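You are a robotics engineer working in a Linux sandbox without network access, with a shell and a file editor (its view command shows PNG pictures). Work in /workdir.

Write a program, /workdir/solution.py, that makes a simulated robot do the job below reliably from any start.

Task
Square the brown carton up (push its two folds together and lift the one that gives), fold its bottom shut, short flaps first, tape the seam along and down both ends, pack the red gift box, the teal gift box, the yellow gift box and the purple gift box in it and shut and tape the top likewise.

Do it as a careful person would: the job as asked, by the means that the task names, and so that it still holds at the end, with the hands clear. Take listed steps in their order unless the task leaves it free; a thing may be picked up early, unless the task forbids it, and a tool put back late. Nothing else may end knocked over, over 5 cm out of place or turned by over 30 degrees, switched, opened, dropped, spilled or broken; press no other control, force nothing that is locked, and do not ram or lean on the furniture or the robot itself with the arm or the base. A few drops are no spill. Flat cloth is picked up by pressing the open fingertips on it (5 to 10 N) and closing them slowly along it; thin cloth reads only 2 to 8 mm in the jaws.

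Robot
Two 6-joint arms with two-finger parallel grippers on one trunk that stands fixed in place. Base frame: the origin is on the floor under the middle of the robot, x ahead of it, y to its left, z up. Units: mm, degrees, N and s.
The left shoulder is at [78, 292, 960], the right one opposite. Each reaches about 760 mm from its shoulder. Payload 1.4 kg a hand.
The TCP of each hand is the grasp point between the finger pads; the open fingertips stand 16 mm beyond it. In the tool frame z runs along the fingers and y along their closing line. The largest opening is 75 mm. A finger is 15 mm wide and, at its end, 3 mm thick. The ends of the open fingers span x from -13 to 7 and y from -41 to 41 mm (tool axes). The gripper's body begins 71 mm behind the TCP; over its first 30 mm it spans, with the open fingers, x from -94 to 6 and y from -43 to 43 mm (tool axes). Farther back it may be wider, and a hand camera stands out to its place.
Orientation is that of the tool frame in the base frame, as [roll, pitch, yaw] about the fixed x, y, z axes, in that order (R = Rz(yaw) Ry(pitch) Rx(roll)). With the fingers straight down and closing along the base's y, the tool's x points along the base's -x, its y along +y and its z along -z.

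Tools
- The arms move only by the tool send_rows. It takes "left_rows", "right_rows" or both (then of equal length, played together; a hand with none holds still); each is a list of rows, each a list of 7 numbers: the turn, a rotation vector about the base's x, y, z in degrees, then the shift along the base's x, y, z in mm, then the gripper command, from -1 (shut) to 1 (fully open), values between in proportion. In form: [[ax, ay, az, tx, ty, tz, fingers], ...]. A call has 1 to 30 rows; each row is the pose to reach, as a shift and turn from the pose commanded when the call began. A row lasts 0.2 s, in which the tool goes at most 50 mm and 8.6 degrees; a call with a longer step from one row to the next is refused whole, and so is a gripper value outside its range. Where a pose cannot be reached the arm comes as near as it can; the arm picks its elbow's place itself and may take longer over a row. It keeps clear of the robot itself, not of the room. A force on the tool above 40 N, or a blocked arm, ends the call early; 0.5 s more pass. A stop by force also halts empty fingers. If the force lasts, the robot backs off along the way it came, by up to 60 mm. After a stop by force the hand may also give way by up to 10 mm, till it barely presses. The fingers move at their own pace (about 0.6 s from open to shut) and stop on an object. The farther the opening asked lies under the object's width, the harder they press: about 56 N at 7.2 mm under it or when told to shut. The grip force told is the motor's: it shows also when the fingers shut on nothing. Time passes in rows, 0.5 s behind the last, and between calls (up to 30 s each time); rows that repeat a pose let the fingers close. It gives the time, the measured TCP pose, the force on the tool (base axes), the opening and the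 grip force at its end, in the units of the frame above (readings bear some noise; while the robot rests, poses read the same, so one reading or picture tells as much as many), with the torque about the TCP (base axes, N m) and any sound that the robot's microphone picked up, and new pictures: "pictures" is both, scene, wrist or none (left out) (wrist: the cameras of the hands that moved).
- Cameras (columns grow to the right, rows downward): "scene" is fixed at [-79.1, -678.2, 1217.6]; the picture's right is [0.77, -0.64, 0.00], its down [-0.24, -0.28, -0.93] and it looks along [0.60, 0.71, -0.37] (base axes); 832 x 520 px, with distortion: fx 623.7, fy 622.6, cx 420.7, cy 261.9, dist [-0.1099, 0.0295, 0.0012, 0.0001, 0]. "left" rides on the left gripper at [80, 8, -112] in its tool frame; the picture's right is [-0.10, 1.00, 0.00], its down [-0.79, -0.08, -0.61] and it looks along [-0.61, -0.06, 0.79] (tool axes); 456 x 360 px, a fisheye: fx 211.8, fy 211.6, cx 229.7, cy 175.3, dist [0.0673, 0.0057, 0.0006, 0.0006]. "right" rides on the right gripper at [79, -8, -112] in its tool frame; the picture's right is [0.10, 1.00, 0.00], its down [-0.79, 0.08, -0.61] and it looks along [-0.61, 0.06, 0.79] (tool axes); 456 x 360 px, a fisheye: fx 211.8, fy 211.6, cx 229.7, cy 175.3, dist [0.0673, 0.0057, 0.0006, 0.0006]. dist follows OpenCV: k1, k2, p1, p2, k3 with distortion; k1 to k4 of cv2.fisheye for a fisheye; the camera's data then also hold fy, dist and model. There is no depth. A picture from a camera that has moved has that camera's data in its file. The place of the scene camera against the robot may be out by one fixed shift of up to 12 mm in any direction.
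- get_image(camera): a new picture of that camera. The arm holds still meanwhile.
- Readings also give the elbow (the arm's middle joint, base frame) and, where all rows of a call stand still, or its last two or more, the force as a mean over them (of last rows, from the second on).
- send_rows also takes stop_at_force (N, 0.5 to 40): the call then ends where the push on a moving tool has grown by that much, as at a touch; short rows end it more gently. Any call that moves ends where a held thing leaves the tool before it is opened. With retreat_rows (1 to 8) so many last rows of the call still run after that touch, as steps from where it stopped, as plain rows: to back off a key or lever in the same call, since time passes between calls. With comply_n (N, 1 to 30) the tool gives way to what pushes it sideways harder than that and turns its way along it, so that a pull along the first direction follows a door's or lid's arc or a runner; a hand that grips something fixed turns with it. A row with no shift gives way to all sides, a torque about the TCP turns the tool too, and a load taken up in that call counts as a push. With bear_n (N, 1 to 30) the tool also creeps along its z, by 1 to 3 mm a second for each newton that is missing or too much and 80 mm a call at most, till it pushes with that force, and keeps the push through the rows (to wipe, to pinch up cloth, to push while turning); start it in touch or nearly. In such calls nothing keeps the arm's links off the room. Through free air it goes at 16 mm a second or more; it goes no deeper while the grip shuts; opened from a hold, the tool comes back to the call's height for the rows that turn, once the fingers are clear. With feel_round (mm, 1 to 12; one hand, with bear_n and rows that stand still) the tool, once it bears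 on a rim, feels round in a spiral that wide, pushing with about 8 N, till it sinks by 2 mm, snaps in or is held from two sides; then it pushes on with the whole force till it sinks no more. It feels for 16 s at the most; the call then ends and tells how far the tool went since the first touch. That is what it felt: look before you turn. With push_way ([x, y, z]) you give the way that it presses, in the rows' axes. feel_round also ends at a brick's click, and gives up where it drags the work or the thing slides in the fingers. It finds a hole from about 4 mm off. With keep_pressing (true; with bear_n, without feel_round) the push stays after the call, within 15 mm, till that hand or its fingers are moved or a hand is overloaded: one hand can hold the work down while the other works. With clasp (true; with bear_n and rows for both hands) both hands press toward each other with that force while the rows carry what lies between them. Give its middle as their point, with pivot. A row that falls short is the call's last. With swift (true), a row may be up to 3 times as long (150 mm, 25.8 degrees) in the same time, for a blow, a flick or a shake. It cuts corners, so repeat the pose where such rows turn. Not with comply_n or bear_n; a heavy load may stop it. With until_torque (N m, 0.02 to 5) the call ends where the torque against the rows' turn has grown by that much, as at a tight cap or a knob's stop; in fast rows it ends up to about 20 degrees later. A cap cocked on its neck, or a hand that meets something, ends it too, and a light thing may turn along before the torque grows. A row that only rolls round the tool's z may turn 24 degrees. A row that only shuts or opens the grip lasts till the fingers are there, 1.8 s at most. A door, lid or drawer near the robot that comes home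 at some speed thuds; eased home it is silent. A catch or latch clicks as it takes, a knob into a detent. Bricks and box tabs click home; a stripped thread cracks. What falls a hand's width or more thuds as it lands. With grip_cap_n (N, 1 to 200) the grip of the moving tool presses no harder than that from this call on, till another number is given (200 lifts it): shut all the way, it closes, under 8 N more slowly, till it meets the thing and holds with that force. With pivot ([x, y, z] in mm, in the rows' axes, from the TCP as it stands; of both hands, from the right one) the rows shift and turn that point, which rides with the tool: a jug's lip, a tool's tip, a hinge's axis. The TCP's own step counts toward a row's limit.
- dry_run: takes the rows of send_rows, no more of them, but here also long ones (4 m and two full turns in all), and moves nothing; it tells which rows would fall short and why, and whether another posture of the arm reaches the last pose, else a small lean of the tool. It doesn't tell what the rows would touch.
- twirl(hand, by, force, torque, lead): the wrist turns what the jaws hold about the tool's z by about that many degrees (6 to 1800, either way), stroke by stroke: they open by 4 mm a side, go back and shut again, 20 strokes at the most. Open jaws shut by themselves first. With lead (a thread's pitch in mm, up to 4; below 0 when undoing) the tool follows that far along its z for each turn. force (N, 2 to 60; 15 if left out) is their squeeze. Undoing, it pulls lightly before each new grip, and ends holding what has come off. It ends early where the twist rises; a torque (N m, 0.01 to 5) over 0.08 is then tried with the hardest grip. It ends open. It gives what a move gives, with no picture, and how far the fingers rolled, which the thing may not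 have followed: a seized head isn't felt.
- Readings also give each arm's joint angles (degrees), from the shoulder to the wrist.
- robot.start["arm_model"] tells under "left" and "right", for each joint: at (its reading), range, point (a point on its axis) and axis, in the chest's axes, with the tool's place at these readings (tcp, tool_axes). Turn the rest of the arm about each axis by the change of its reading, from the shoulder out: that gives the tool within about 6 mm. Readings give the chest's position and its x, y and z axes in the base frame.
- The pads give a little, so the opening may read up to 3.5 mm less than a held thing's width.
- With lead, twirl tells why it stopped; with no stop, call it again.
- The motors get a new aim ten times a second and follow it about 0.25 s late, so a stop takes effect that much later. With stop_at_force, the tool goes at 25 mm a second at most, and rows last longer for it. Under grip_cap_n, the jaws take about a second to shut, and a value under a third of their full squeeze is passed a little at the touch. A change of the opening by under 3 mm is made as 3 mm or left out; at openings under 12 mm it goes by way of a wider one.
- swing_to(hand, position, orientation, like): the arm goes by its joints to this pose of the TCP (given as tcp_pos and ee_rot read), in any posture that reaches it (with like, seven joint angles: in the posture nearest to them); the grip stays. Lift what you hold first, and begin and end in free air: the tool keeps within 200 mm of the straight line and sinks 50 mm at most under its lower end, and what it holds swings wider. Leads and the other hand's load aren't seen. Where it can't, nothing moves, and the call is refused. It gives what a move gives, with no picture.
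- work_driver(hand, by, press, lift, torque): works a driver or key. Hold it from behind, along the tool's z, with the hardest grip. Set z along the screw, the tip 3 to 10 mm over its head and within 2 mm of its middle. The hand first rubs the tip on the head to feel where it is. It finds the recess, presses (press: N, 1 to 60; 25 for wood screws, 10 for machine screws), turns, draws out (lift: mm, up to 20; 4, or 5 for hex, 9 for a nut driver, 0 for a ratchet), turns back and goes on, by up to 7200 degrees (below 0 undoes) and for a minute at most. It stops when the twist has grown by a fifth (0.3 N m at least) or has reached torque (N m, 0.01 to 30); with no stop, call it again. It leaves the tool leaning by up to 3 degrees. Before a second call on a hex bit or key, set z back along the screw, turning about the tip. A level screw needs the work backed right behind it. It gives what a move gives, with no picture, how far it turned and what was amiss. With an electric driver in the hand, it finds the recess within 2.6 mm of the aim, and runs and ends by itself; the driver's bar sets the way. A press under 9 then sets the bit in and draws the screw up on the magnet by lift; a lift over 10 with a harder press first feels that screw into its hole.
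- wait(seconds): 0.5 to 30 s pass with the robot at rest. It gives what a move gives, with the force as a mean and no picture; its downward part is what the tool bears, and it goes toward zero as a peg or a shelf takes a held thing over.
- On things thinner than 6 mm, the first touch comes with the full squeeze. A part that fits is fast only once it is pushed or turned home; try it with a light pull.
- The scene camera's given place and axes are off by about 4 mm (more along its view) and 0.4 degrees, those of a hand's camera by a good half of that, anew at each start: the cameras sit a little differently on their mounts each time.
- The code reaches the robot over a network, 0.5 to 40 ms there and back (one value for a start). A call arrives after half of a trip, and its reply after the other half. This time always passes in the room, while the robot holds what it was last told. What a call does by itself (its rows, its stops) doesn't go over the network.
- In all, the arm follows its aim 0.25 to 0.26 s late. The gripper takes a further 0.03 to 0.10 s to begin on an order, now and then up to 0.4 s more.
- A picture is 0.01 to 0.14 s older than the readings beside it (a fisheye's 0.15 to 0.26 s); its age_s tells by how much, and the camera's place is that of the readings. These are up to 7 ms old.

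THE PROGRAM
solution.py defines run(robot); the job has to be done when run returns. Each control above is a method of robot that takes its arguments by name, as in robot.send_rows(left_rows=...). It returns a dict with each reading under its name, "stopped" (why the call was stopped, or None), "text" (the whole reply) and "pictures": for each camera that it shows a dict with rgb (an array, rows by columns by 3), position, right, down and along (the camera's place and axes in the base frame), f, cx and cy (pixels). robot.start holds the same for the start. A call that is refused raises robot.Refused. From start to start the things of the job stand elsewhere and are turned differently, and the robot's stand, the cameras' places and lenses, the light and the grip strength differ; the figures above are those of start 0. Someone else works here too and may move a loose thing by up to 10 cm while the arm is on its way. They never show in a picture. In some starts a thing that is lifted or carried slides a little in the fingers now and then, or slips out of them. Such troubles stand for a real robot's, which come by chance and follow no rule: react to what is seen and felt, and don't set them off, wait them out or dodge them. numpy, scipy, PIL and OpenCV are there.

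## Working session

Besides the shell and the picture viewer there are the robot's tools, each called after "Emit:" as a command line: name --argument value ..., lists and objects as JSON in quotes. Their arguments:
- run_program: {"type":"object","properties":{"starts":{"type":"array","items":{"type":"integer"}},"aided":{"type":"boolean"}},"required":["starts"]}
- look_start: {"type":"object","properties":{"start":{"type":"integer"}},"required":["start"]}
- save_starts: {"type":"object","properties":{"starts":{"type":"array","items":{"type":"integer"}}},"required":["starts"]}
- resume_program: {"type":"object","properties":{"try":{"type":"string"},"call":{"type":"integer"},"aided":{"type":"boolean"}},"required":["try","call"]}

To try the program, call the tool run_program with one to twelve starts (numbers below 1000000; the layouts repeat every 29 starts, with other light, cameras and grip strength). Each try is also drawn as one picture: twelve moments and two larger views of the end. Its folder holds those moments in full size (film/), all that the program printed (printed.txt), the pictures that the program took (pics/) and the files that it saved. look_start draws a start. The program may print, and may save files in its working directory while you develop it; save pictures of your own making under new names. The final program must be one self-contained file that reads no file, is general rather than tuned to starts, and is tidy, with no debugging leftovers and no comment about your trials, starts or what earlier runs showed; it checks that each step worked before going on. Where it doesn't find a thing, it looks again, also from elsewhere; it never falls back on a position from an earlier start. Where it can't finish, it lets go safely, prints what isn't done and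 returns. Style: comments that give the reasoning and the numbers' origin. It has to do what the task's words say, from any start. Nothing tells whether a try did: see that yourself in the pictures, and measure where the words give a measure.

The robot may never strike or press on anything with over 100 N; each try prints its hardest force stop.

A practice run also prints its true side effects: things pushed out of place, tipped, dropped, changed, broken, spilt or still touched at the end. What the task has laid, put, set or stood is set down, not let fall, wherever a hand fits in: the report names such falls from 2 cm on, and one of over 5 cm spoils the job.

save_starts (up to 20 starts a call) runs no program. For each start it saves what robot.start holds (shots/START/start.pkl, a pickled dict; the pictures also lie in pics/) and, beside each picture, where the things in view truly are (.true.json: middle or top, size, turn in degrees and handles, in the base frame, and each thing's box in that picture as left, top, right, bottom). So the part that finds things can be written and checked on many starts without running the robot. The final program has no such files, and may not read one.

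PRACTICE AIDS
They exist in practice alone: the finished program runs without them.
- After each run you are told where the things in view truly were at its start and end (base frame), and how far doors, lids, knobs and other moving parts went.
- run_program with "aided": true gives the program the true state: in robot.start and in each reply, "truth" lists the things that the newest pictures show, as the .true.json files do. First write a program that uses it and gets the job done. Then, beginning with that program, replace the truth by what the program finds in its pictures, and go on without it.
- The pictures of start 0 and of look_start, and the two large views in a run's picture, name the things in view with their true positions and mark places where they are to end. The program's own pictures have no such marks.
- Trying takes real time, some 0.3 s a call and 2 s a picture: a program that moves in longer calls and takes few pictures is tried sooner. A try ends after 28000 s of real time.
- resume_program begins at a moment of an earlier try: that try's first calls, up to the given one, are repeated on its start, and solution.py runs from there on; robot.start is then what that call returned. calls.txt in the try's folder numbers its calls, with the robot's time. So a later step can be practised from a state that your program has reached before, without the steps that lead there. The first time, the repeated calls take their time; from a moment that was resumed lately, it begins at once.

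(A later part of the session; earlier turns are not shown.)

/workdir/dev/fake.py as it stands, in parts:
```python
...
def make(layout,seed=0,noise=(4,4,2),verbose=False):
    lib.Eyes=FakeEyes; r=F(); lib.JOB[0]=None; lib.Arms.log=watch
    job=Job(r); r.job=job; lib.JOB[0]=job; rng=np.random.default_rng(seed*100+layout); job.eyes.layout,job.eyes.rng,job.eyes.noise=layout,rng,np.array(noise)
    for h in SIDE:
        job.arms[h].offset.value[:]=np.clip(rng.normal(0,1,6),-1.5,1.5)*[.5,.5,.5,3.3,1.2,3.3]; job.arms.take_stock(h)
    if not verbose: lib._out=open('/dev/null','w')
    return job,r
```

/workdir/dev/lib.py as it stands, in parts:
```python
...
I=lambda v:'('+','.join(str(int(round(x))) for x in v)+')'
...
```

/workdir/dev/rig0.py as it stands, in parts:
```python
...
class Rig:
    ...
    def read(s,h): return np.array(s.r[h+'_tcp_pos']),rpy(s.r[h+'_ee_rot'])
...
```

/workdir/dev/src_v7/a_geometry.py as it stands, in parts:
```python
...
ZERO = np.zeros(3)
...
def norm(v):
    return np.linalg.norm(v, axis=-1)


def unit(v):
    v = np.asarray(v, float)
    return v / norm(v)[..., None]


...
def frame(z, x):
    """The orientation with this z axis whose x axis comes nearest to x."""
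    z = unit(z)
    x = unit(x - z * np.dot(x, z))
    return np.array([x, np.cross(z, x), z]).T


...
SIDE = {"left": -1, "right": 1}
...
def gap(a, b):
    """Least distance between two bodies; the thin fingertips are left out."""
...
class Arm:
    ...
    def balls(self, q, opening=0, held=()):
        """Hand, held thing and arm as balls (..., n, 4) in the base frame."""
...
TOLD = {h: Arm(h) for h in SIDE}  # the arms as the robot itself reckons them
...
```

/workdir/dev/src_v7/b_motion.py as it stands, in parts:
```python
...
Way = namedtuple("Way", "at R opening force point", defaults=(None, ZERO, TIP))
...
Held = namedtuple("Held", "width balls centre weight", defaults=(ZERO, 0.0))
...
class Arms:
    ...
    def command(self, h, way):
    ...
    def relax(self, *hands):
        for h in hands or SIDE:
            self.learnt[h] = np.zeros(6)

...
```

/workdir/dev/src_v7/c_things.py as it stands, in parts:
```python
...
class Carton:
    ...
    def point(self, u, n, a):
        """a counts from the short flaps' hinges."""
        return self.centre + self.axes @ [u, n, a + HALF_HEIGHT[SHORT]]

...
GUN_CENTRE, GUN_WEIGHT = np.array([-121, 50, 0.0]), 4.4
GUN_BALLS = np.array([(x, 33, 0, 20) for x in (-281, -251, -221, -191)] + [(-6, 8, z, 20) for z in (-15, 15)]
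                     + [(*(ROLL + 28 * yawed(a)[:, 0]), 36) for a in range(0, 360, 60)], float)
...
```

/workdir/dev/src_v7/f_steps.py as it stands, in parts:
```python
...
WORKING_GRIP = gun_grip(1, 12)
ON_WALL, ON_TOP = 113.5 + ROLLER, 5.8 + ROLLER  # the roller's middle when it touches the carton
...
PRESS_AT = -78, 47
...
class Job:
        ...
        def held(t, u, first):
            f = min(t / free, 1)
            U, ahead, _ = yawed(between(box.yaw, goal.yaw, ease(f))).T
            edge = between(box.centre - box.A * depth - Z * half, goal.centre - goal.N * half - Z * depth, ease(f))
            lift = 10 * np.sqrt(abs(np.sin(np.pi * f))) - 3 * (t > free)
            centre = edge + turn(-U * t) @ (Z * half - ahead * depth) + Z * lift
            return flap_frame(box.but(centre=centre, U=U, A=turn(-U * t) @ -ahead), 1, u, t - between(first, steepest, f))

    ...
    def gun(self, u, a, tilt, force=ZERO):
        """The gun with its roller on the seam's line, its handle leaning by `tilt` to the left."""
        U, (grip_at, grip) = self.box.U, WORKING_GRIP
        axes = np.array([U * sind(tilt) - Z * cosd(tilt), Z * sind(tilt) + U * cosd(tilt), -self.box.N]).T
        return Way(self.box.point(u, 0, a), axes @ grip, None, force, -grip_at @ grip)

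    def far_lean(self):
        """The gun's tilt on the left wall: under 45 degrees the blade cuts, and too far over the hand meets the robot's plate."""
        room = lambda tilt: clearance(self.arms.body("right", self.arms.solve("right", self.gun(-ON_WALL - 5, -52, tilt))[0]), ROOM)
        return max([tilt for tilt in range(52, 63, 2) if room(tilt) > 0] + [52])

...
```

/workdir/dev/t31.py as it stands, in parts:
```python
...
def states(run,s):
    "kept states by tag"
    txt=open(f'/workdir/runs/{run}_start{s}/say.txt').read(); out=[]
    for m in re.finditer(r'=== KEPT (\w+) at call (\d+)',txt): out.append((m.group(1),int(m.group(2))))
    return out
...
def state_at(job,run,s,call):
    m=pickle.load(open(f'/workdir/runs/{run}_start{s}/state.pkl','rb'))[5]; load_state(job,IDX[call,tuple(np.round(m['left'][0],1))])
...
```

```bash
cd /workdir; cat dev/harness.py; cat dev/exp_main.py; cat dev/s.sh dev/g.sh dev/l.sh; ls runs 2>/dev/null | tail -30; ls
```

```text
# ================================================================ DEV HARNESS
import pickle,sys
np.set_printoptions(precision=1,suppress=True,linewidth=220)
_out=None; CALL=[0]; JOB=[None]
I=lambda v:'('+','.join(str(int(round(x))) for x in v)+')'
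def _f(a):
    if isinstance(a,(float,np.floating)): return f'{a:.1f}'
    if isinstance(a,(tuple,list)) and not hasattr(a,'_fields'): return '['+' '.join(x if isinstance(x,str) else f'{x:.2f}'.rstrip('0').rstrip('.') if isinstance(x,float) else _f(x) for x in a)+']'
    return str(a)
def note(*a):
    global _out
    if _out is None: _out=open('say.txt','w')
    print(*map(_f,a),file=_out,flush=True)
TRUTH={}; LAST=[]
def _truth(r):
    for t in r.get('truth',[]): TRUTH[t['name']]=dict(t,call=CALL[0])
def lagtxt(s,h):
    (p,R),(q,S)=TOLD[h].forward(s.sent[h]),TOLD[h].forward(s.reading(h)); a=norm(rotvec(R@S.T))
    return f' L{norm(p-q):.0f}/{a:.0f}' if a>11 or norm(p-q)>60 else ''
def _log(s):
    CALL[0]+=1; r=s.reply; b=JOB[0].box if JOB[0] else None; _truth(r)
    if not hasattr(s,'_last'): s._last={}
    out=[]
    for h in SIDE:
        w=s.way[h]
        if s._last.get(h) is w and norm(s._last[h+'p']-s.at(h))<2: continue
        s._last[h]=w; s._last[h+'p']=s.at(h); L=(lambda v:v@b.axes) if b else (lambda v:v)
        out.append(f"{h[0]}{I(b.local(s.at(h)) if b else s.at(h))} e{I(L(s.at(h)-w.at))} F{I(L(s.push(h)))} o{s.width(h):.0f}"+lagtxt(s,h))
    note(CALL[0],f"{r['clock']:.0f}s",*out,r['stopped'] or '',r.get('heard',''))
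Arms.log=_log
def state(r):
    T={t['name']:t for t in r.get('truth',[])}; out=[]
    for n,t in T.items():
        if 'now' in t and (abs(t['now'])>1.5) and not any(k in n for k in('back wall','left wall')): out.append(''.join(w[0] for w in n.split()[2:]).upper()+f"={t['now']:.0f}")
    if 'brown carton left wall' in T and 'brown carton right wall' in T:
        a,b=[np.array(T[f'brown carton {s} wall']['centre']) for s in('left','right')]; out.append(I((a+b)/2)+f'y{heading(b-a):.0f}')
    if 'brown carton' in T: out.append(f"t{T['brown carton']['tilt']}")
    b=JOB[0].box if JOB[0] else None
    for n,t in T.items():
        if 'gift box' in n and b is not None and abs(b.local(np.array(t['centre']))[:2]/[115,80]).max()<1: out.append(n[0]+I(b.local(np.array(t['centre'])))+f"{wrap(t['yaw']-b.yaw,90):.0f}/{t['tilt']:.0f}")
    note('     ',*sorted(out))
class Spy:
    "counts calls and notes the truth"
    def __init__(s,r): s.r=r; s.start=r.start; s.Refused=r.Refused; _truth(r.start)
    def __getattr__(s,k): return getattr(s.r,k)
    def get_image(s,camera): r=s.r.get_image(camera=camera); CALL[0]+=1; _truth(r); s.last=r; return r
PEEK=[False]
def _peek(s,*cams):
    if FAKE or not PEEK[0]: return
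    for c in cams or ('scene',): r=s.robot.get_image(camera=c)
    state(r)
Eyes.peek=_peek
def taken(e,name,picture,joints):
    if FAKE or not SAVE[0]: return
    pickle.dump((name,picture,joints,(lambda b:b[b[:,2]<ALOFT])(np.vstack([e.arms.body(h) for h in SIDE]))+[0,0,0,3],dict(TRUTH),enc(JOB[0].box),enc({k:v for k,v in e.__dict__.items() if k not in('robot','arms','cameras','views')})),open(f'take{CALL[0]}.pkl','wb'))
SAVE=[True]
def seen(e,best,views):
    b=best[1]; draw(f'look{CALL[0]}.png',3,1.2,things=[e.carton_thing(b,(0,)*8)] if b else None); T={n[13:]:t for n,t in TRUTH.items() if n.startswith('brown carton') and t['call']>CALL[0]-3}
    note('LOOK',round(100*best[0]),b and np.array(b.pose()),b and ('up' if b.upright else 'lying'))
    if b and 'left wall' in T and 'right wall' in T:
        p,q=[np.array(T[f'{k} wall']['centre']) for k in('left','right')]; note('   err',b.centre-(p+q)/2,wrap(b.yaw-heading(q-p),180),'corner',T['right wall']['now'],*[''.join(w[0] for w in n.split()).upper()+f"={t['now']:.0f}" for n,t in T.items() if 'flap' in n and abs(t['now'])>1.5])
def enc(v):
    if isinstance(v,Arm): return ('@arm',v.hand)
    if hasattr(v,'_fields'): return ('@',type(v).__name__,[enc(x) for x in v])
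    if type(v) is tuple: return ('@t',[enc(x) for x in v])
    if isinstance(v,dict): return {k:enc(x) for k,x in v.items()}
    if isinstance(v,list): return [enc(x) for x in v]
    if type(v).__module__==enc.__module__ and hasattr(v,'__dict__'): return ('@',type(v).__name__,enc(v.__dict__))
    return v
def dec(v,arms=None):
    if isinstance(v,tuple) and v and isinstance(v[0],str) and v[0]=='@t': return tuple(dec(x,arms) for x in v[1])
    if isinstance(v,tuple) and v and isinstance(v[0],str) and v[0]=='@arm': return arms[v[1]]
    if isinstance(v,tuple) and v and isinstance(v[0],str) and v[0]=='@':
        c=globals()[v[1]]
        if isinstance(v[2],list): return c(*[dec(x,arms) for x in v[2]])
        o=c.__new__(c); o.__dict__.update(dec(v[2],arms))
        if c is Block: o.__init__(o.centre,o.axes,2*o.half)
        return o
    if isinstance(v,dict): return {k:dec(x,arms) for k,x in v.items()}
    if isinstance(v,list): return [dec(x,arms) for x in v]
    return v
def _key(r): return np.array([r['clock'],*r['right_tcp_pos'],*r['left_tcp_pos']])
def keep(job,tag=''):
    if FAKE: return
    job.arms.wait(.5); note('=== KEPT',tag,'at call',CALL[0])
    a={k:v for k,v in job.arms.__dict__.items() if k not in('robot','reply','_last','model')}; e={k:v for k,v in job.eyes.__dict__.items() if k not in('robot','arms','views')}
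    j={k:v for k,v in job.__dict__.items() if k not in('arms','eyes')}; m={h:(job.arms[h].offset.value,job.arms[h].mounting.value) for h in SIDE}
    for f in ('/workdir/dev/st/'+'_'.join(map(str,_key(job.arms.reply))),'state.pkl'): pickle.dump((enc(a),enc(e),enc(j),CALL[0],TRUTH,m),open(f,'wb'))
def load_state(job,f):
    a,e,j,CALL[0],T,m=pickle.load(open(f,'rb')); job.arms.__dict__.update(dec(a)); job.eyes.__dict__.update(dec(e,job.arms)); job.__dict__.update(dec(j)); TRUTH.update(T); JOB[0]=job
    for h in SIDE: job.arms[h].offset.value[:],job.arms[h].mounting.value[:]=m[h]
def begin(robot):
    "a Job, at the start or at a kept moment"
    spy=Spy(robot)
    if robot.start['clock']<1: JOB[0]=Job(spy); return JOB[0]
    spy.start=dict(robot.start,pictures=pickle.load(open('/workdir/shots/0/start.pkl','rb'))['pictures']); job=Job(spy)
    me=_key(job.arms.reply); d,f=min((abs(np.array(f.split('_'),float)-me).max(),f) for f in os.listdir('/workdir/dev/st'))
    assert d<2,'no state'
    load_state(job,'/workdir/dev/st/'+f); return job
FAKE=False
def why(arm,stops,R,point,opening,cost):
    note('why',arm.hand,float(cost),R.T[[0,2]].round(2).tolist())
    for k,s in enumerate(stops):
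        q,m=arm.inverse(s.at-s.turn@R@point,s.turn@R); b=arm.body(q,opening); c=[clearance(b[TIPS:],[x]) for x in s.blocks]+[60]
        note('  ',k,I(s.at),I(q),f'm{m:.0f}',f'c{min(c):.0f}@{np.argmin(c)}',f'n{clearance(b[FINGERS:],s.near):.0f}')
WHY=[False]

def draw(name='/workdir/dev/z.png',cols=4,k=1,V=None,things=None):
    if FAKE: return
    V,things,edges=V or LAST[0],things or LAST[1],LAST[2]; ims=[]
    for v in V:
        im=cv2.resize(np.clip(v.image*165*(.6+.4*v.usable[...,None]),0,255).astype(np.uint8),None,fx=k,fy=k,interpolation=cv2.INTER_CUBIC)
        for t in things:
            b=t.blocks(); i,l,_,_=outline(v,b,[x for u in things if u is not t for x in u.blocks()])
            if len(i):
                for u in v.project(placed(b,i,l)): cv2.circle(im,tuple(((u+.5)*k-.5).round().astype(int)),1,(255,0,255),-1)
        for e in edges:
            if e.view is v:
                for u in e.found: cv2.circle(im,tuple(((u+.5)*k-.5).round().astype(int)),1,(0,255,0),-1)
        ims.append(cv2.resize(im,(int(456*k),int(360*k)),interpolation=cv2.INTER_AREA))
    while len(ims)%cols: ims.append(ims[0]*0)
    cv2.imwrite(name.replace('.png','.jpg') if name[0]!='/' else name,np.vstack([np.hstack(ims[j:j+cols]) for j in range(0,len(ims),cols)])[...,::-1])
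def top_view(V,z=TABLE,s=2.,what=None):
    x,y=np.meshgrid(np.arange(950,200,-s),np.arange(480,-800,-s),indexing='ij'); P=np.stack([x,y,0*x+z],-1); A=[]
    for v in V:
        uv=v.project(P); im=sample(v.image if what is None else v.colour(what),uv).reshape(x.shape+(-1,)); im[sample(v.usable,uv)<.5]=np.nan; A.append(im)
    return np.nan_to_num(np.nanmedian(A,0))

def flat_truth(T):
    C={n[13:]:np.array(t['centre'],float) for n,t in T.items() if n.startswith('brown carton ') and 'centre' in t and 'inside' not in n}
    f=Carton.lying(0,0,0,FLAT).panels(); key={'left':(SHORT,-1),'right':(SHORT,1),'back':(LONG,1),'front':(LONG,-1)}
    A=[];B=[]
    for n,c in C.items():
        w=n.split(); A.append(f[(0 if w[1]=='wall' else 1 if w[1]=='bottom' else -1,*key[w[0]])].centre); B.append(c)
    A,B=np.array(A),np.array(B); return least_squares(lambda p:((A@yawed(p[2]).T+[p[0],p[1],0])-B)[:,:2].ravel(),[450,-100,-80]).x
def report(eyes,views,flat,things):
    for h in SIDE: note(h,eyes.arms[h].offset.value,eyes.arms[h].mounting.value,eyes.cameras[h].error.value)
    note('scene',eyes.cameras['scene'].error.value,'edge',eyes.edge,'strays',[int(norm(v.stray.value*[7,7,7,1,1,1])) for v in views])
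    note('fits',int(100*flat.fit),{n:int(100*t.fit) for n,t in things.items()},'card',things['card'].pose.value)
    if 'brown carton' in TRUTH:
        out=['flat',flat.pose.value-flat_truth(TRUTH)]
        for n,t in things.items():
            T=TRUTH.get({'gun':'red tape gun','gift':'gift board','tape':'tape board'}.get(n,n+' gift box'))
            if T: p=T['centre']+(n=='gun')*yawed(T['yaw'])@[36.5,7.5,0]; out+=[n,np.r_[t.pose.value[:2]-p[:2],wrap(t.pose.value[2]-T['yaw'],90)]]
        note(*out)


SHORTS={'open the':'open','stand it on its end':'stand','square':'square','move it':'back',"fold the bottom's s":'short',"fold the bottom's f":'long',"fold the bottom's n":'long2','tape the b':'tape','tip':'tip','stand it on its b':'up',
 'pack the r':'pack0','pack the t':'pack1','pack the y':'pack2','pack the p':'pack3',"fold the top's s":'top',"fold the top's f":'topfar',"fold the top's n":'toplong','tape the t':'tape2','put the':'home'}
def plan(job,catch=False):
    def survey(): job.box=job.eyes.survey()
    if job.box is None: yield 'survey',survey
    tries=Counter()
    while steps:=job.to_do():
        what,how=steps[0]; n=next(v for k,v in SHORTS.items() if what.startswith(k)); 
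        if n=='open' and job.box.corner>4.5: n='open2'
        tries[n]+=1
        def f():
            if tries[n]>(5 if catch else 3): raise Trouble('too many tries')
            if catch: return job.attempt(how)
            job.maybe=[]; how(); job.look()
        yield n,f


def missed(h,d,slack):
    if FAKE: return
    f=sys._getframe(2)
    if f.f_code.co_name=='settle': f=f.f_back
    open('miss.txt','a').write(f"{f.f_code.co_name}+{f.f_lineno-f.f_code.co_firstlineno} {h} {slack} {d:.1f}\n")


def guard(s,tracks,first):
    if FAKE: return
    n=len(next(iter(tracks.values()))[first:first+30]); B=[TOLD[h].balls(tracks[h][first:first+30,:6] if h in tracks else np.tile(s.sent[h],(n,1)),s.width(h)) for h in SIDE]
    g=gap(*B).min(); f=sys._getframe(2)
    while f.f_code.co_name in('go','settle','travel','approach'): f=f.f_back
    if g<30: note('guard',f.f_code.co_name,round(g))
STOP={'top':'tape2'}
def run(robot):
    job=begin(robot); PEEK[0]=True; SAVE[0]=True; first=None
    try:
        for n,f in plan(job,True):
            first=first or n; note('==',n); f(); keep(job,n)
            if n==STOP.get(first): break
        else: note('DONE')
    except Trouble as t: note('GIVE UP',t); job.eyes.peek('scene','right','left')
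#!/bin/sh
# s.sh RUN : one line a start
for d in /workdir/runs/$1_*; do echo "${d##*start}: $(awk '/^== /{s=$2} /^TROUBLE/{printf "[%s: %s] ", s, substr($0,9,42)} /^DONE|^GIVE/{printf "%s", $0}' $d/say.txt)"; done
#!/bin/sh
# g.sh RUN START from-pattern [lines] [width]
sed -n "/$3/,\$p" /workdir/runs/$1_start$2/say.txt | grep -v "^search\|locate\|^check\|^travel\|^grip\|^choose\|err " | sed 's/ [prty](-\?[0-9]*,-\?[0-9]*,-[0-9]*)-\?[0-9]\+\/[0-9]*//g; s/ [LR]BF=[89][0-9]//g;s/ [BF]BF=90//g; s/ t90//; s/ RW=\(9[0-2]\|8[89]\)//; s/ o0//g' | awk '/^     /{printf " | %s", $0; next} {printf "\n%s", $0}' | sed 's/  */ /g' | cut -c1-${5:-150} | head -${4:-40}
#!/bin/sh
# l.sh RUN START step : the log of the first occurrence of a step, compact
awk -v s="== $3" '$0==s{n++} n==1&&/KEPT/{exit} n==1' /workdir/runs/$1_start$2/say.txt | grep -v "^search\|locate\|^check\|^travel\|^choose\|^LOOK\|err " | sed 's/ [prty](-\?[0-9]*,-\?[0-9]*,-[0-9]*)-\?[0-9]\+\/[0-9]*//g; s/ [LR][BT]F=[89][0-9]//g;s/ RW=\(9[0-2]\|8[89]\)//; s/ o0//g; s/ t90//' | awk '/^     /{printf " | %s", $0; next} {printf "\n%s", $0}' | sed 's/  */ /g' | cut -c1-${4:-170}
097_start187
097_start188
097_start190
097_start193
097_start194
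098_start178
099_start206
099_start207
099_start214
099_start215
099_start218
099_start224
099_start225
099_start226
099_start227
099_start228
099_start229
099_start231
100_start178
100_start206
100_start207
100_start224
100_start227
100_start228
100_start232
100_start233
100_start238
100_start249
100_start250
100_start259
dev
pics
runs
shots
solution.py
src
start0
```

```bash
cd /workdir; cat src/a_geometry.py
```

```text
"""Squares a flat carton up, folds and tapes its bottom, packs four gift boxes, and shuts and tapes its top.

The arms are soft and their readings are off by degrees. So the program first calibrates arms and
cameras on pictures of the flat carton, and then works with its own model of the arms, in true
coordinates. Things are found by fitting the outlines of cuboids to the pictures.

Job.to_do() tells from the last look which step is next. Each step chooses its hands' orientations
for the places as they are, checks its grips and contacts, and is followed by a new look. After
trouble the hands back off and put down what they carry, and the job goes on from what is seen.

Sizes of things are measured in pictures, and forces and springback on the things themselves.
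"""

from collections import Counter, namedtuple
from functools import lru_cache, partial
from itertools import product

import cv2
import numpy as np
from scipy.optimize import least_squares  # DEV
from scipy.spatial.transform import Rotation

# ---------------------------------------------------------------- geometry (mm, degrees, N)

X, Y, Z = np.eye(3)
ZERO = np.zeros(3)
TABLE = 740.0


class Trouble(Exception):
    """A step did not go as planned."""


def sind(a):
    return np.sin(np.radians(a))


def cosd(a):
    return np.cos(np.radians(a))


def norm(v):
    return np.linalg.norm(v, axis=-1)


def unit(v):
    v = np.asarray(v, float)
    return v / norm(v)[..., None]


def wrap(a, period=360):
    return (a + period / 2) % period - period / 2


def angle(a, b):
    return np.degrees(np.arccos(np.clip((unit(a) * unit(b)).sum(-1), -1, 1)))


def heading(v):
    return np.degrees(np.arctan2(v[1], v[0]))


def turn(rotvec):
    return Rotation.from_rotvec(rotvec, degrees=True).as_matrix()


def rotvec(R):
    return Rotation.from_matrix(R).as_rotvec(degrees=True)


def about(axis, a):
    """Turn about the base's axis number 0, 1 or 2; a may be an array."""
    i, j = (axis + 1) % 3, (axis + 2) % 3
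    R = np.zeros(np.shape(a) + (3, 3))
    R[..., axis, axis] = 1
    R[..., i, i] = R[..., j, j] = cosd(a)
    R[..., j, i], R[..., i, j] = sind(a), -sind(a)
    return R


def yawed(a):
    return about(2, a)


def frame(z, x):
    """The orientation with this z axis whose x axis comes nearest to x."""
    z = unit(z)
    x = unit(x - z * np.dot(x, z))
    return np.array([x, np.cross(z, x), z]).T


def between(a, b, f):
    return a + (b - a) * f


def ease(f):
    f = np.clip(f, 0, 1)
    return f * f * (3 - 2 * f)


def shortfall(value, want):
    return np.maximum(0, want - value) ** 2


def apart(p, yaw, q, other_yaw):
    """How much two places differ, with a degree counting as 3 mm."""
    return max(norm(p[:2] - q[:2]), 3 * abs(wrap(yaw - other_yaw)))


class Guess:
    """Numbers to be fitted to pictures, believed to lie within `spread` of where they start."""

    def __init__(self, value, spread):
        self.value, self.mean, self.spread = (np.array(v, float) for v in (value, value, spread))


class Block:
    """A cuboid, for keeping clear of things."""

    def __init__(self, centre, axes, size):
        self.centre, self.axes, self.half = np.array(centre, float), axes, np.array(size) / 2
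        self.top = self.centre[2] + np.abs(axes[2]) @ self.half

    def distance(self, columns):
        centre, axes, half = (v.astype(columns.dtype) for v in (self.centre, self.axes, self.half))
        d = np.abs(axes.T @ (columns - centre[:, None])) - half[:, None]
        return np.sqrt((np.maximum(d, 0) ** 2).sum(0)) + np.minimum(d.max(0), 0)


# ---------------------------------------------------------------- the arms' model

# Links and ranges as robot.start["arm_model"] gives them; its third joint is a dummy.
SIDE = {"left": -1, "right": 1}
OTHER = {"left": "right", "right": "left"}
LOW = np.array([-148, -88, 20, -88, 2, -118.0])  # the elbow is straight at 14
HIGH = np.array([173, 118, 175, 88, 178, 118.0])
UPPER_ARM, FOREARM, WRIST = np.array([0, 0, 264.0]), np.array([-60, 0, 245.0]), np.array([0.25, 0, 74.26])
HAND = np.array([44, 0, 166.0])  # from the last joint to the TCP
TIP = np.array([0, 0, 16.0])
DOWN = np.diag([-1.0, 1, -1])
ALOFT = 2000

# The motors are springs (N m per radian: their torque over their lag). Behind the motors, unseen by
# the readings, the gears give way (degrees per N m) and have play (degrees), as the cameras show.
STIFFNESS = np.array([80, 80, 80, 10, 10, 10.0])
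GIVE = np.array([0.057, 0.057, 0.057, 0.4, 0.4, 0.4])
PLAY = np.array([0, 0, 0, 0.13, 0.16, 0])


@lru_cache
def hand_balls(h, opening):
    """The hand as balls (x, y, z, radius) in the tool frame, fingertips first.

    The fingers are wedges with a hollow -x side that thicken from 3 to 25 mm; then come the
    gripper's plate, its motor, and the camera on its bracket."""
    balls = []
    for z, back, thick in ((13, -6, 3), (4, -12, 4), (-6, -19, 7), (-16, -27, 10), (-29, -37, 16), (-42, -50, 22), (-57, -78, 25)):
        r = max(thick / 2, 3)
        across = np.linspace(back, 6 - r, int((6 - r - back) / max(1.3 * r, 7)) + 1 + (z < 10))
        balls += [(x, s * (opening + thick) / 2, z, r) for x in across for s in (-1, 1)]
    balls += [(x, y, -78, 11) for x in (-84, -64, -44, -24, -4) for y in (-34, 0, 34)] + [(-82, 0, -96, 14)]
    balls += [(-44, 0, z, 31) for z in (-108, -137, -166)]
    balls += [(5, 0, -130, 12), (30, 0, -135, 12), (55, 0, -135, 12), (86, -8 * SIDE[h], -120, 20)]
    return np.array(balls, float)


TIPS, FINGERS = 12, len(hand_balls("left", 0)) - 23  # balls of the last 25 mm, and of the whole fingers


def clearance(balls, blocks, enough=60.0):
    """Least distance of each set of balls from the blocks, up to `enough`."""
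    flat = balls.reshape(-1, 4).T.astype(np.float32)
    least = np.full(flat.shape[1], enough, np.float32)
    for block in blocks:
        close = np.flatnonzero(flat[2] - flat[3] < block.top + enough)
        least[close] = np.minimum(least[close], block.distance(flat[:3, close]) - flat[3, close])
    return least.reshape(balls.shape[:-1]).min(-1).astype(float)


def dots(points):
    """Points as balls of no size."""
    return np.concatenate([points, np.zeros(points.shape[:-1] + (1,))], -1)


def floor_room(points, blocks):
    """Least distance of each set of points on the table from the blocks, of which even a thin board counts as a wall."""
    return clearance(dots(points), [Block(b.centre, b.axes, 2 * b.half + 200 * (b.axes[2, 2] > 0.99) * Z) for b in blocks])


def gap(a, b):
    """Least distance between two bodies; the thin fingertips are left out."""
    if a.ndim > b.ndim and a.size > 40000:  # in parts, to save memory
        return np.concatenate([gap(part, b) for part in np.array_split(a, 2)])
    a, b = (v[..., v.reshape(-1, *v.shape[-2:])[0, :, 3] >= 5, :] for v in (a, b))
    a, b = ((v - [400, 0, 950, 0]).astype(np.float32) for v in (a, b))
    square = a[..., :3] @ np.swapaxes(-2 * b[..., :3], -1, -2)
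    square += (a[..., :, None, :3] ** 2).sum(-1) + 1
    square += (b[..., None, :, :3] ** 2).sum(-1)
    return ((np.sqrt(square) - a[..., :, None, 3]).min(-2) - b[..., 3]).min(-1).astype(float)


def spread_orientations():
    """Tool orientations 5 degrees apart in direction (down to slightly up) and 12 in roll."""
    k = np.arange(900) + 0.5
    z, a = k / 720 - 1, k * 137.508
    directions = np.c_[np.sqrt(1 - z * z) * cosd(a), np.sqrt(1 - z * z) * sind(a), z]
    return np.concatenate([frame(d, np.array([-1, 0, -1.01])) @ yawed(np.arange(0, 360, 12)) for d in directions])


ORIENTATIONS = spread_orientations()
JITTER = turn(np.random.default_rng(0).normal(0, 3.5, (200, 3)) * (np.arange(200) > 0)[:, None])

# A place on a planned path: where the tool point is, how the hand has turned since the path's
# start, the blocks to keep clear of there (all of the hand, and all but its fingers), and its push.
Stop = namedtuple("Stop", "at turn blocks near opening force", defaults=(np.eye(3), (), (), 0, ZERO))
Choice = namedtuple("Choice", "R cost room balls variant")


class Arm:
    """An arm's kinematics. `mounting` is its shoulder's shift, and its tilt about x and y."""

    def __init__(self, hand, tilt=0.0):
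        self.hand, self.side = hand, SIDE[hand]
        self.mounting = Guess([0, 0, 0, 0, tilt], [4, 4, 5, 0.5, 0.6])
        self.offset = Guess(np.zeros(6), [0.8, 0.8, 0.8, 3.5, 1.5, 3.5])  # true joint angles minus readings

    def shoulder(self):
        """Its place and axes. A shift makes up for the wrist's offset: the TCP is never read far wrong."""
        *shift, roll, pitch = self.mounting.value
        return np.array([60 + 4.4 * self.offset.value[3], -300.0 * self.side, 960]) + shift, about(0, roll) @ about(1, pitch)

    def chain(self, q):
        """For joint angles (..., 6): points on the joints, their axes, the TCP and its orientation."""
        s, (origin, tilt) = self.side, self.shoulder()
        base = tilt @ yawed(s * q[..., 0])
        upper, fore, wrist = (base @ about(1, q[..., 1:k].sum(-1)) for k in (2, 3, 4))
        R = wrist @ about(0, s * (q[..., 4] - 90)) @ yawed(s * q[..., 5])
        links = [0 * base[..., 0], 20.26 * base[..., 0], upper @ UPPER_ARM, fore @ FOREARM, wrist @ WRIST, 0 * base[..., 0]]
        points = origin + np.cumsum(np.stack(links, -2), -2)
        axes = np.stack([s * base[..., 2]] + [base[..., 1]] * 3 + [s * wrist[..., 0], s * R[..., 2]], -2)
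        return points, axes, points[..., 5, :] + R @ HAND, R

    def forward(self, q):
        return self.chain(q)[2:]

    def inverse(self, p, R):
        """Joint angles for TCP poses, and how far they stay from the limits (below 0: out of reach)."""
        s, (origin, tilt) = self.side, self.shoulder()
        c = (p - R @ HAND - origin) @ tilt
        swing = np.degrees(np.arctan2(c[..., 1], c[..., 0]))
        M = yawed(-swing) @ tilt.T @ R
        pitch = wrap(np.degrees(np.arctan2(M[..., 0, 2], M[..., 2, 2])) - 110) + 110
        w = about(1, pitch) @ WRIST
        out, up = np.hypot(c[..., 0], c[..., 1]) - 20.26 - w[..., 0], c[..., 2] - w[..., 2]
        a, b, d = norm(UPPER_ARM), norm(FOREARM), np.hypot(out, up)
        bend = np.arccos(np.clip((d * d - a * a - b * b) / (2 * a * b), -1, 1))
        lift = np.degrees(np.arctan2(out, up) - np.arctan2(b * np.sin(bend), a + b * np.cos(bend)))
        elbow = np.degrees(bend + np.arctan2(-FOREARM[0], FOREARM[2]))
        lean = -np.degrees(np.arcsin(np.clip(M[..., 1, 2], -1, 1)))
        roll = np.degrees(np.arctan2(M[..., 1, 0], M[..., 1, 1]))
        q = np.stack([s * swing, lift, elbow, pitch - lift - elbow, 90 + s * lean, s * roll], -1)
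        read = q - self.offset.value
        return q, np.minimum(np.minimum(read - LOW, HIGH - read).min(-1), (a + b - d) / 2)

    def jacobian(self, q, point):
        """Motion of a tool point (m) and turn of the tool per radian of each joint, one joint a row."""
        points, axes, p, R = self.chain(q)
        return np.concatenate([np.cross(axes, (p + R @ point)[..., None, :] - points) / 1000, axes], -1)

    def lag(self, q, point, force):
        """How far the joints have to aim ahead for a tool point to push with this force."""
        return np.degrees(self.jacobian(q, point)[..., :3] @ force / STIFFNESS)

    def beyond(self, q, torque=0):
        """How far the joints stand beyond their readings while the motors add this torque."""
        points, axes, p, R = self.chain(q)
        weights = ((2, (points[1] + points[2]) / 2, 11.8), (3, (points[2] + points[3]) / 2, 9.8), (5, points[4], 4.9), (6, p + R @ [-35, 0, -110], 7.8))
        load = sum(np.cross(axes, points - centre)[:, 2] * weight / 1000 * (np.arange(6) < k) for k, centre, weight in weights) - torque
        return self.offset.value + GIVE * load + PLAY * np.tanh(load / 0.03)

    def balls(self, q, opening=0, held=()):
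        """Hand, held thing and arm as balls (..., n, 4) in the base frame."""
        points, axes, p, R = self.chain(q)
        hand = np.vstack([hand_balls(self.hand, opening), *held])
        _, root, elbow, wrist, last, _ = np.moveaxis(points, -2, 0)
        motor = self.side * axes[..., 4, :]
        housing = elbow + 0.09 * (wrist - elbow) + 0.175 * np.cross(wrist - elbow, axes[..., 1, :])  # the forearm sets out from beside the elbow
        arm = [last - 72 * motor, last - 40 * motor, (last + wrist) / 2]
        arm += [between(wrist, housing, f) for f in np.arange(6) / 5] + [between(elbow, root, f) for f in (0, 0.25, 0.5)]
        centres = np.concatenate([p[..., None, :] + hand[:, :3] @ np.swapaxes(R, -1, -2), np.stack(arm, -2)], -2)
        radii = np.r_[hand[:, 3], 35, 33, 46, 52, 39, 39, 39, 39, 80, 62, 38, 38]  # the room that dry_run asks for between the arms
        return np.concatenate([centres, np.broadcast_to(radii[:, None], centres.shape[:-1] + (1,))], -1)

    def body(self, q, opening=0, held=(), lag=0):
        """The balls twice: where they are, and where the robot, which keeps its arms apart, aims them.

        The second set is put ALOFT, where it can meet only the other arm's."""
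        believed = TOLD[self.hand].balls(q - self.offset.value + lag, opening)
        return np.concatenate([self.balls(q, opening, held), believed + [0, 0, ALOFT, 0]], -2)

    def rank(self, stops, prefer, among=ORIENTATIONS, point=TIP, opening=0, want=12, other=None, keep=800):
        """Orientations for a path, best first: liked by prefer, well in reach and clear of things."""
        cost = prefer(among)
        among, cost = among[cost < cost.min() + 200], cost[cost < cost.min() + 200]
        solved = [self.inverse(s.at - s.turn @ among @ point, s.turn @ among) for s in stops]
        margin = np.min([m for _, m in solved], 0)
        cost = cost + shortfall(margin, 16) / 15 + 5 * shortfall(margin, 7)
        best = np.argsort(cost)[:keep]
        balls = np.stack([self.body(q[best], s.opening or opening, (), self.lag(q[best], point, s.force)) for s, (q, _) in zip(stops, solved)], 1)
        room = np.min([np.minimum(clearance(balls[:, k, TIPS:], s.blocks), clearance(balls[:, k, FINGERS:], s.near))
                       for k, s in enumerate(stops)], 0)
        if other is not None:
            room = np.minimum(room, gap(balls, other).min(1) - 12)
        cost = cost[best] + shortfall(room, want) / 8
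        order = np.argsort(cost)
        if WHY[0]: why(self, stops, among[best][order][0], point, opening, cost[order[0]])  # DEV
        return Choice(among[best][order], cost[order], np.minimum(room, margin[best] - 4)[order], balls[order], np.zeros(len(order)))

    def choose(self, stops, prefer, **options):
        """The best orientation, sought more finely, and its room."""
        rough = self.rank(stops, prefer, **options)
        fine = self.rank(stops, prefer, **dict(options, among=JITTER @ rough.R[0]))
        note('choose', self.hand, fine.cost[0], fine.room[0], fine.R[0].T[[0, 2]].round(2).tolist())  # DEV
        return fine.R[0], fine.room[0]


TOLD = {h: Arm(h) for h in SIDE}  # the arms as the robot itself reckons them


def merged(rankings):
    """One ranking from {variant of the path: its ranking}."""
    fields = [np.concatenate(f) for f in zip(*(r._replace(variant=r.variant + v) for v, r in rankings.items()))]
    order = np.argsort(fields[1])
    return Choice(*(f[order] for f in fields))


def choose_both(left, right, want=28):
    """From two rankings over paths played together, the best pair that keeps the arms apart."""
    best, tried = (np.inf,), []
    for j, cost in enumerate(right.cost):
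        count = np.searchsorted(left.cost, min(best[0] - cost, left.cost[0] + 60))
        if not count or len(tried) == 25:
            break
        if all(right.variant[j] != right.variant[k] or norm(rotvec(right.R[j] @ right.R[k].T)) > 11 for k in tried):
            tried.append(j)
            apart = gap(left.balls[:count], right.balls[j]).min(1)
            total = left.cost[:count] + cost + shortfall(apart, want) / 8
            best = min(best, (total.min(), total.argmin(), j, apart[total.argmin()]))
    _, i, j, apart = best
    note('both', best, left.room[i], right.room[j], left.variant[i], right.variant[j], left.R[i].T[[0, 2]].round(2).tolist(), right.R[j].T[[0, 2]].round(2).tolist())  # DEV
    if min(left.room[i], right.room[j], apart - 12) < -3:
        raise Trouble("the two hands find no room to work together")
    return {"left": left.R[i], "right": right.R[j]}, {"left": left.variant[i], "right": right.variant[j]}
```

```bash
cd /workdir; dev/s.sh 100; for s in 207 232; do echo ---- $s; grep -n "CUT\|TROUBLE" runs/100_start$s/say.txt; n=$(grep -n "^CUT" runs/100_start$s/say.txt | head -1 | cut -d: -f1); sed -n "$((n-24)),$((n+1))p" runs/100_start$s/say.txt | cut -c1-220 | grep -v "^travel\|^     "; done; for d in runs/100_*; do echo $d $(grep "^guard tape_o\|^guard cut" $d/say.txt | awk '{printf "%s:%s ", substr($2,6), $3}'); done
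```

```text
178: [pack1: not where it was: teal] DONE
206: [pack3: not where it was: purple] DONE
207: [tape: a move was cut short: right hand out of re] DONE
224: DONE
227: DONE
228: DONE
232: [tape2: a move was cut short: right hand out of re] DONE
233: DONE
238: DONE
249: [tape2: not where it was: gun] DONE
250: DONE
259: [pack0: not where it was: red] DONE
---- 207
440:CUT right hand out of reach, approached as far as the arm can row 9 (row 9: the arm would meet the other arm; short by 7.0 mm and 1.0 degrees)
443:TROUBLE a move was cut short: right hand out of reach, approached as far as the arm can
235 475s l(-54,-2,14) e(-4,-2,4) F(2,0,-11) o49 L81/14  
236 477s l(-52,-3,17) e(-2,-3,11) F(3,0,-13) o49 L88/15 r(125,2,-40) e(-1,2,0) F(-1,0,0) o22  
238 480s l(-53,-1,16) e(-3,-1,10) F(5,0,-14) o49 L87/14 r(126,2,-39) e(0,2,1) F(-6,-1,0) o22 L54/14  rip
239 482s r(126,2,-17) e(0,2,1) F(-6,-1,2) o22 L57/13  rip
slid -0.4
241 485s r(84,-2,19) e(-16,-2,-2) F(0,-1,0) o22  rip
242 489s r(69,-1,19) e(-1,-1,1) F(-1,0,-9) o22  rip, rip
243 491s r(46,2,19) e(1,2,1) F(-1,-1,-9) o22  rip
press 5.1 10.0 [[-0.58 -0.05 -0.82] [0.67 -0.59 -0.44]]
245 495s l(-50,-1,62) e(0,-1,2) F(0,0,0) o50  
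246 500s l(-79,47,55) e(-1,0,5) F(1,-1,0) o0  
247 501s l(-79,49,26) e(-1,2,6) F(1,-1,-1) o0  
248 505s l(-75,48,13) e(3,1,7) F(1,-1,-13) o0 L90/16  
250 507s r(-1,0,19) e(-6,0,1) F(-1,0,-7) o22  rip, rip
251 510s r(-36,0,20) e(-1,0,1) F(0,0,-7) o22  rip
252 513s r(-64,-1,20) e(1,-1,2) F(0,0,-7) o22  rip, rip
253 516s r(-90,-2,20) e(0,-2,1) F(0,0,-7) o22  rip
guard tape_off 7
254 518s r(-129,1,2) e(7,1,12) F(-4,-4,5) o22  rip
CUT right hand out of reach, approached as far as the arm can row 9 (row 9: the arm would meet the other arm; short by 7.0 mm and 1.0 degrees)
255 519s l(-87,57,16) e(1,-1,5) F(0,0,-1) o0 r(-277,5,123) e(1,0,0) F(-1,0,-4) o22  
---- 232
1087:CUT right hand out of reach, approached as far as the arm can row 9 (row 9: the arm would meet the other arm; short by 6.0 mm and 1.0 degrees)
1090:TROUBLE a move was cut short: right hand out of reach, approached as far as the arm can
652 1146s l(-46,4,15) e(4,4,9) F(0,0,-13) o49 L91/15 r(125,-1,-39) e(-1,-1,1) F(-1,1,-1) o22  
654 1149s l(-47,5,13) e(3,5,7) F(2,0,-14) o49 L90/14 r(125,1,-38) e(-1,1,2) F(-6,0,-1) o22 L49/13  rip
655 1151s r(124,2,-17) e(-2,2,1) F(-6,-1,1) o22 L50/13  rip
slid -1.8
657 1155s r(86,-3,18) e(-14,-3,-3) F(0,0,-1) o22  rip
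658 1159s r(74,1,19) e(4,1,1) F(-1,0,-9) o22  rip, rip
659 1161s r(47,1,20) e(2,1,1) F(-1,0,-9) o22  rip
press 2.4 12.5 [[-0.61 -0.03 -0.79] [0.63 -0.62 -0.47]]
661 1165s l(-51,5,53) e(-1,5,-7) F(0,0,2) o50  
guard tape_on 22
662 1170s l(-80,52,52) e(-2,5,2) F(1,-1,0) o0  
663 1171s l(-78,52,24) e(0,5,4) F(1,-1,-1) o0  
664 1175s l(-75,49,13) e(3,2,7) F(1,-1,-14) o0 L92/15  
666 1177s r(-2,-1,19) e(-7,-1,1) F(0,0,-8) o22  rip, rip
667 1180s r(-39,-2,19) e(-4,-2,1) F(0,2,-9) o22  rip, rip
668 1183s r(-65,-1,19) e(0,-1,0) F(0,0,-7) o22  rip
669 1185s r(-89,-2,18) e(1,-2,0) F(-1,0,-7) o22  rip
guard tape_off 3
670 1188s r(-129,1,3) e(7,1,13) F(-3,-3,4) o22  rip
CUT right hand out of reach, approached as far as the arm can row 9 (row 9: the arm would meet the other arm; short by 6.0 mm and 1.0 degrees)
671 1188s l(-87,57,19) e(1,-1,6) F(0,0,-1) o0 r(-269,5,134) e(0,0,0) F(-1,0,-4) o22  
runs/100_start178 off:15 off:27 off:9 off:27
runs/100_start206 off:24 off:14
runs/100_start207 off:7 off:17 off:26 on:18 off:6 off:22
runs/100_start224 off:13 off:23 :27
runs/100_start227 on:26 off:17 off:25
runs/100_start228 off:18 off:27 :28
runs/100_start232 off:27 on:22 off:3 off:7 off:22 :30
runs/100_start233 off:28 off:16 off:26 :29
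runs/100_start238 off:25 off:11
runs/100_start249 off:22
runs/100_start250 off:14 off:18 off:25 :20 :22 on:28 off:6 off:16 off:25 :21
runs/100_start259 on:22 off:14 off:25 :29
```

```bash
cd /workdir/dev; cat t31.py t38.py; cat ../runs/100_start232/calls.txt | sed -n 660,672p | cut -c1-400
```

```text
from fake import *
import glob,re
def states(run,s):
    "kept states by tag"
    txt=open(f'/workdir/runs/{run}_start{s}/say.txt').read(); out=[]
    for m in re.finditer(r'=== KEPT (\w+) at call (\d+)',txt): out.append((m.group(1),int(m.group(2))))
    return out
IDX={}
for f in sorted(glob.glob('/workdir/dev/st/*'),key=os.path.getmtime)[-620:]:
    a,e,j,c,T,m=pickle.load(open(f,'rb')); IDX.setdefault((c,tuple(np.round(m['left'][0],1))),f)
def state_at(job,run,s,call):
    m=pickle.load(open(f'/workdir/runs/{run}_start{s}/state.pkl','rb'))[5]; load_state(job,IDX[call,tuple(np.round(m['left'][0],1))])
if __name__=='__main__':
  job,r=make(4,verbose=True)
  for s in (176,178,179,181,182,183,184,187,188,190,193,194):
    P=re.findall(r'^press (\S+) (\S+) (\S+) \[\[(.*?)\] \[(.*?)\]\]',open(f'/workdir/runs/097_start{s}/say.txt').read(),re.M)
    for (tag,c),p in zip([k for k in states('097',s) if k[0] in('long2','toplong')],P):
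        state_at(job,'097',s,c); A=job.arms; A.relax(); A.nudge=dict.fromkeys(SIDE,ZERO); b=job.box; U=b.U
        g,G=WORKING_GRIP; A.held['right']=Held(22,np.c_[(GUN_BALLS[:,:3]-g)@G,GUN_BALLS[:,3]],(GUN_CENTRE-g)@G,GUN_WEIGHT)
        R=b.axes@frame(np.array(p[4].split(),float),np.array(p[3].split(),float)); w=Way(b.point(float(p[2]),58,6),R,0,-15*Z); lean=job.far_lean()
        W=[job.gun(5,ON_TOP,12,-U-7*Z),job.gun(-35,ON_TOP,26,-U-7*Z),job.gun(-65,ON_TOP,40,-U-7*Z),job.gun(-90,ON_TOP,lean-4,-U-7*Z),job.gun(-ON_WALL-10,-10,lean,-Z),job.gun(-ON_WALL,-14,lean,6*U-Z),job.gun(-ON_WALL,-50,lean,6*U-Z),job.gun(-ON_WALL-8,-50,24,3*U)]
        ql=A.solve('left',w)[0]; cl=A.command('left',w); out=[]
        for x in W:
            qr=A.solve('right',x)[0]; cr=A.command('right',x); T=lambda h,q,o:TOLD[h].balls(q,o)
            out.append(I([gap(A['left'].balls(ql,0),A['right'].balls(qr,22)),gap(T('left',ql-A['left'].offset.value,0),T('right',qr-A['right'].offset.value,22)),gap(T('left',cl,0),T('right',cr,22))]))
        print(s,tag,p[1],I(b.centre[:2]),round(b.yaw),lean,*out)
from t31 import *
import sys
L=[('097',s) for s in (176,178,183,184,193,188)]+[('099',s) for s in (206,207,224,227)]
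for run,s in L[int(sys.argv[1])::2]:
    seen_=set()
    for (tag,c) in [k for k in states(run,s) if k[0] in('long2','toplong')]:
        if tag in seen_: continue
        seen_.add(tag)
        job,r=make(4); state_at(job,run,s,c); A=job.arms; A.relax(); A.nudge=dict.fromkeys(SIDE,ZERO); b=job.box; U=b.U; gun=job.gun; A.opening['right']=22
        g,G=WORKING_GRIP; A.held['right']=Held(22,np.c_[(GUN_BALLS[:,:3]-g)@G,GUN_BALLS[:,3]],(GUN_CENTRE-g)@G,GUN_WEIGHT); lean=job.far_lean(); out=[]
        along=[(5,ON_TOP,12),(-35,ON_TOP,26),(-65,ON_TOP,40),(-90,ON_TOP,lean-4)]
        down=[(*w,-U-7*Z) for w in along]+[(-ON_WALL-10,-10,lean,-Z),(-ON_WALL,-14,lean,6*U-Z),(-ON_WALL,-50,lean,6*U-Z),(-ON_WALL-8,-50,24,3*U),(-ON_WALL-40,-30,45)]
        Ps=[A.along('right',[gun(*w)]) for w in down]; P=np.concatenate(Ps); among=ORIENTATIONS[ORIENTATIONS[:,2,0]<0]
        for u,n in ((-78,58),(-78,48),(-88,48),(-88,42)):
            stops=[Stop(b.point(u,n,a),blocks=job.around(),near=[b.hull()],force=-push*Z) for a,push in ((6,13),(35,0))]
            k=A['left'].rank(stops,lambda G:(angle(G[...,2],-Z)-40)**2/300,among,other=P,want=16,keep=1500); bb=k.balls[0,0]
            g1=[gap(bb[bb[:,2]>ALOFT],p) for p in Ps]; g2=[gap(bb[bb[:,2]<ALOFT],p) for p in Ps]
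            out.append(f'{min(g1):.0f}@{np.argmin(g1)}/{min(g2):.0f}@{np.argmin(g2)} r{k.room[0]:.0f} p{90-angle(k.R[0][:,2],-Z):.0f}')
        print(s,tag[:3],*out,sep=' | ')
660 1160.8 s get_image
661 1165.3 s send_rows
662 1170.0 s send_rows
663 1171.3 s send_rows
664 1174.6 s send_rows
665 1174.6 s get_image
666 1177.4 s send_rows
667 1180.3 s send_rows
668 1182.8 s send_rows
669 1185.3 s send_rows
670 1187.7 s send_rows
671 1188.4 s swing_to
672 1189.2 s swing_to
```

```bash
cd /workdir/dev; cat > t40.py <<'E'
from t31 import *
import sys
S=[207,232,250,178,238,259,224,206]
for s in S[int(sys.argv[1])::2]:
    txt=open(f'/workdir/runs/100_start{s}/say.txt').read()
    P=re.findall(r'^press (\S+) (\S+) \[\[(.*?)\] \[(.*?)\]\]',txt,re.M)
    K=[k for k in states('100',s) if k[0] in('long2','toplong')]
    for (tag,c),p in zip(K,(P[0],P[-1] if s!=232 else P[1])):
        job,r=make(4); state_at(job,'100',s,c); A=job.arms; A.relax(); A.nudge=dict.fromkeys(SIDE,ZERO); b=job.box; U=b.U; gun=job.gun; A.opening['right']=22
        g,G=WORKING_GRIP; A.held['right']=Held(22,np.c_[(GUN_BALLS[:,:3]-g)@G,GUN_BALLS[:,3]],(GUN_CENTRE-g)@G,GUN_WEIGHT); lean=job.far_lean()
        R=b.axes@frame(np.array(p[3].split(),float),np.array(p[2].split(),float))
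        W=[gun(-90,ON_TOP,lean-4,-U-7*Z),gun(-105, ON_TOP, lean, -U - 5 * Z), gun(-ON_WALL, ON_TOP - 6, lean, -U - Z), gun(-ON_WALL - 10, -10, lean, -Z),gun(-ON_WALL,-14,lean,6*U-Z),gun(-ON_WALL,-50,lean,6*U-Z)]
        out=[]
        for F in (15,8,0):
            cl=A.command('left',Way(b.point(*PRESS_AT,6),R,0,-F*Z)); bl=TOLD['left'].balls(cl,0); o=[]
            for x in W:
                br=TOLD['right'].balls(A.command('right',x),22); o.append(gap(bl,br))
            out.append(I(o))
            if F==15:
                br=TOLD['right'].balls(A.command('right',W[int(np.argmin(o))]),22); D=norm(bl[:,None,:3]-br[None,:,:3])-bl[:,None,3]-br[None,:,3]; D[bl[:,3]<5]=99; D[:,br[:,3]<5]=99; i,j=np.unravel_index(D.argmin(),D.shape)
                out.append(f'{i-len(bl)},{j-len(br)} dir{I(100*unit(br[j,:3]-bl[i,:3])@b.axes)}')
        print(s,tag,p[1],lean,*out)
E
(python3 t40.py 0 & python3 t40.py 1; wait) 2>&1 | tail -20
```

```text
232 long2 13.8 62 (44,33,24,34,53,78) -4,-47 dir(22,-89,-41) (51,38,27,38,60,84) (60,47,33,45,69,92)
232 toplong 12.5 58 (36,18,1,14,40,67) -4,-47 dir(40,-75,-53) (43,25,7,22,48,76) (56,38,18,34,61,83)
178 long2 13.6 62 (46,26,7,16,43,66) -4,-47 dir(59,-69,-42) (53,33,13,22,49,73) (64,46,24,35,62,85)
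178 toplong 10.8 58 (40,22,4,19,45,73) -4,-47 dir(42,-68,-61) (48,29,11,27,53,77) (62,43,24,40,66,83)
259 long2 14.5 62 (53,49,40,50,56,72) -4,-79 dir(36,-84,-40) (55,49,44,50,60,77) (58,51,45,50,65,83)
259 toplong 12.1 58 (31,18,8,17,38,64) -4,-47 dir(21,-91,-35) (36,22,11,20,45,69) (46,31,17,27,57,79)
206 long2 14.8 62 (39,29,21,29,49,73) -4,-47 dir(17,-89,-42) (45,34,24,33,57,79) (54,42,29,39,65,87)
206 toplong 13.2 58 (35,21,7,21,45,73) -4,-47 dir(27,-78,-56) (43,28,12,27,53,80) (55,40,22,37,65,89)
207 long2 10.0 62 (43,25,7,15,42,64) -4,-47 dir(55,-75,-36) (50,31,12,21,48,71) (63,43,22,33,60,84)
207 toplong 13.9 58 (38,19,0,14,41,68) -4,-47 dir(48,-65,-59) (46,26,6,22,49,72) (59,41,19,35,61,65)
250 long2 12.1 62 (31,19,10,12,28,49) -4,-47 dir(32,-94,-8) (35,21,10,14,33,56) (44,27,14,19,44,66)
250 toplong 10.2 58 (28,14,4,10,30,55) -4,-47 dir(25,-95,-21) (32,17,6,14,36,61) (40,24,11,21,48,71)
238 long2 11.5 62 (46,34,23,34,56,80) -4,-47 dir(26,-83,-49) (53,40,27,39,62,86) (64,50,35,46,72,95)
238 toplong 8.4 58 (46,28,9,24,49,77) -4,-47 dir(42,-65,-64) (54,36,15,32,57,81) (67,49,28,44,69,87)
224 long2 13.9 62 (45,37,31,38,51,72) -4,-47 dir(14,-96,-26) (49,39,32,40,56,78) (56,45,35,44,65,87)
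224 toplong 10.9 58 (33,21,11,18,38,64) -4,-47 dir(26,-93,-27) (39,25,13,22,45,70) (48,33,19,29,57,79)
```

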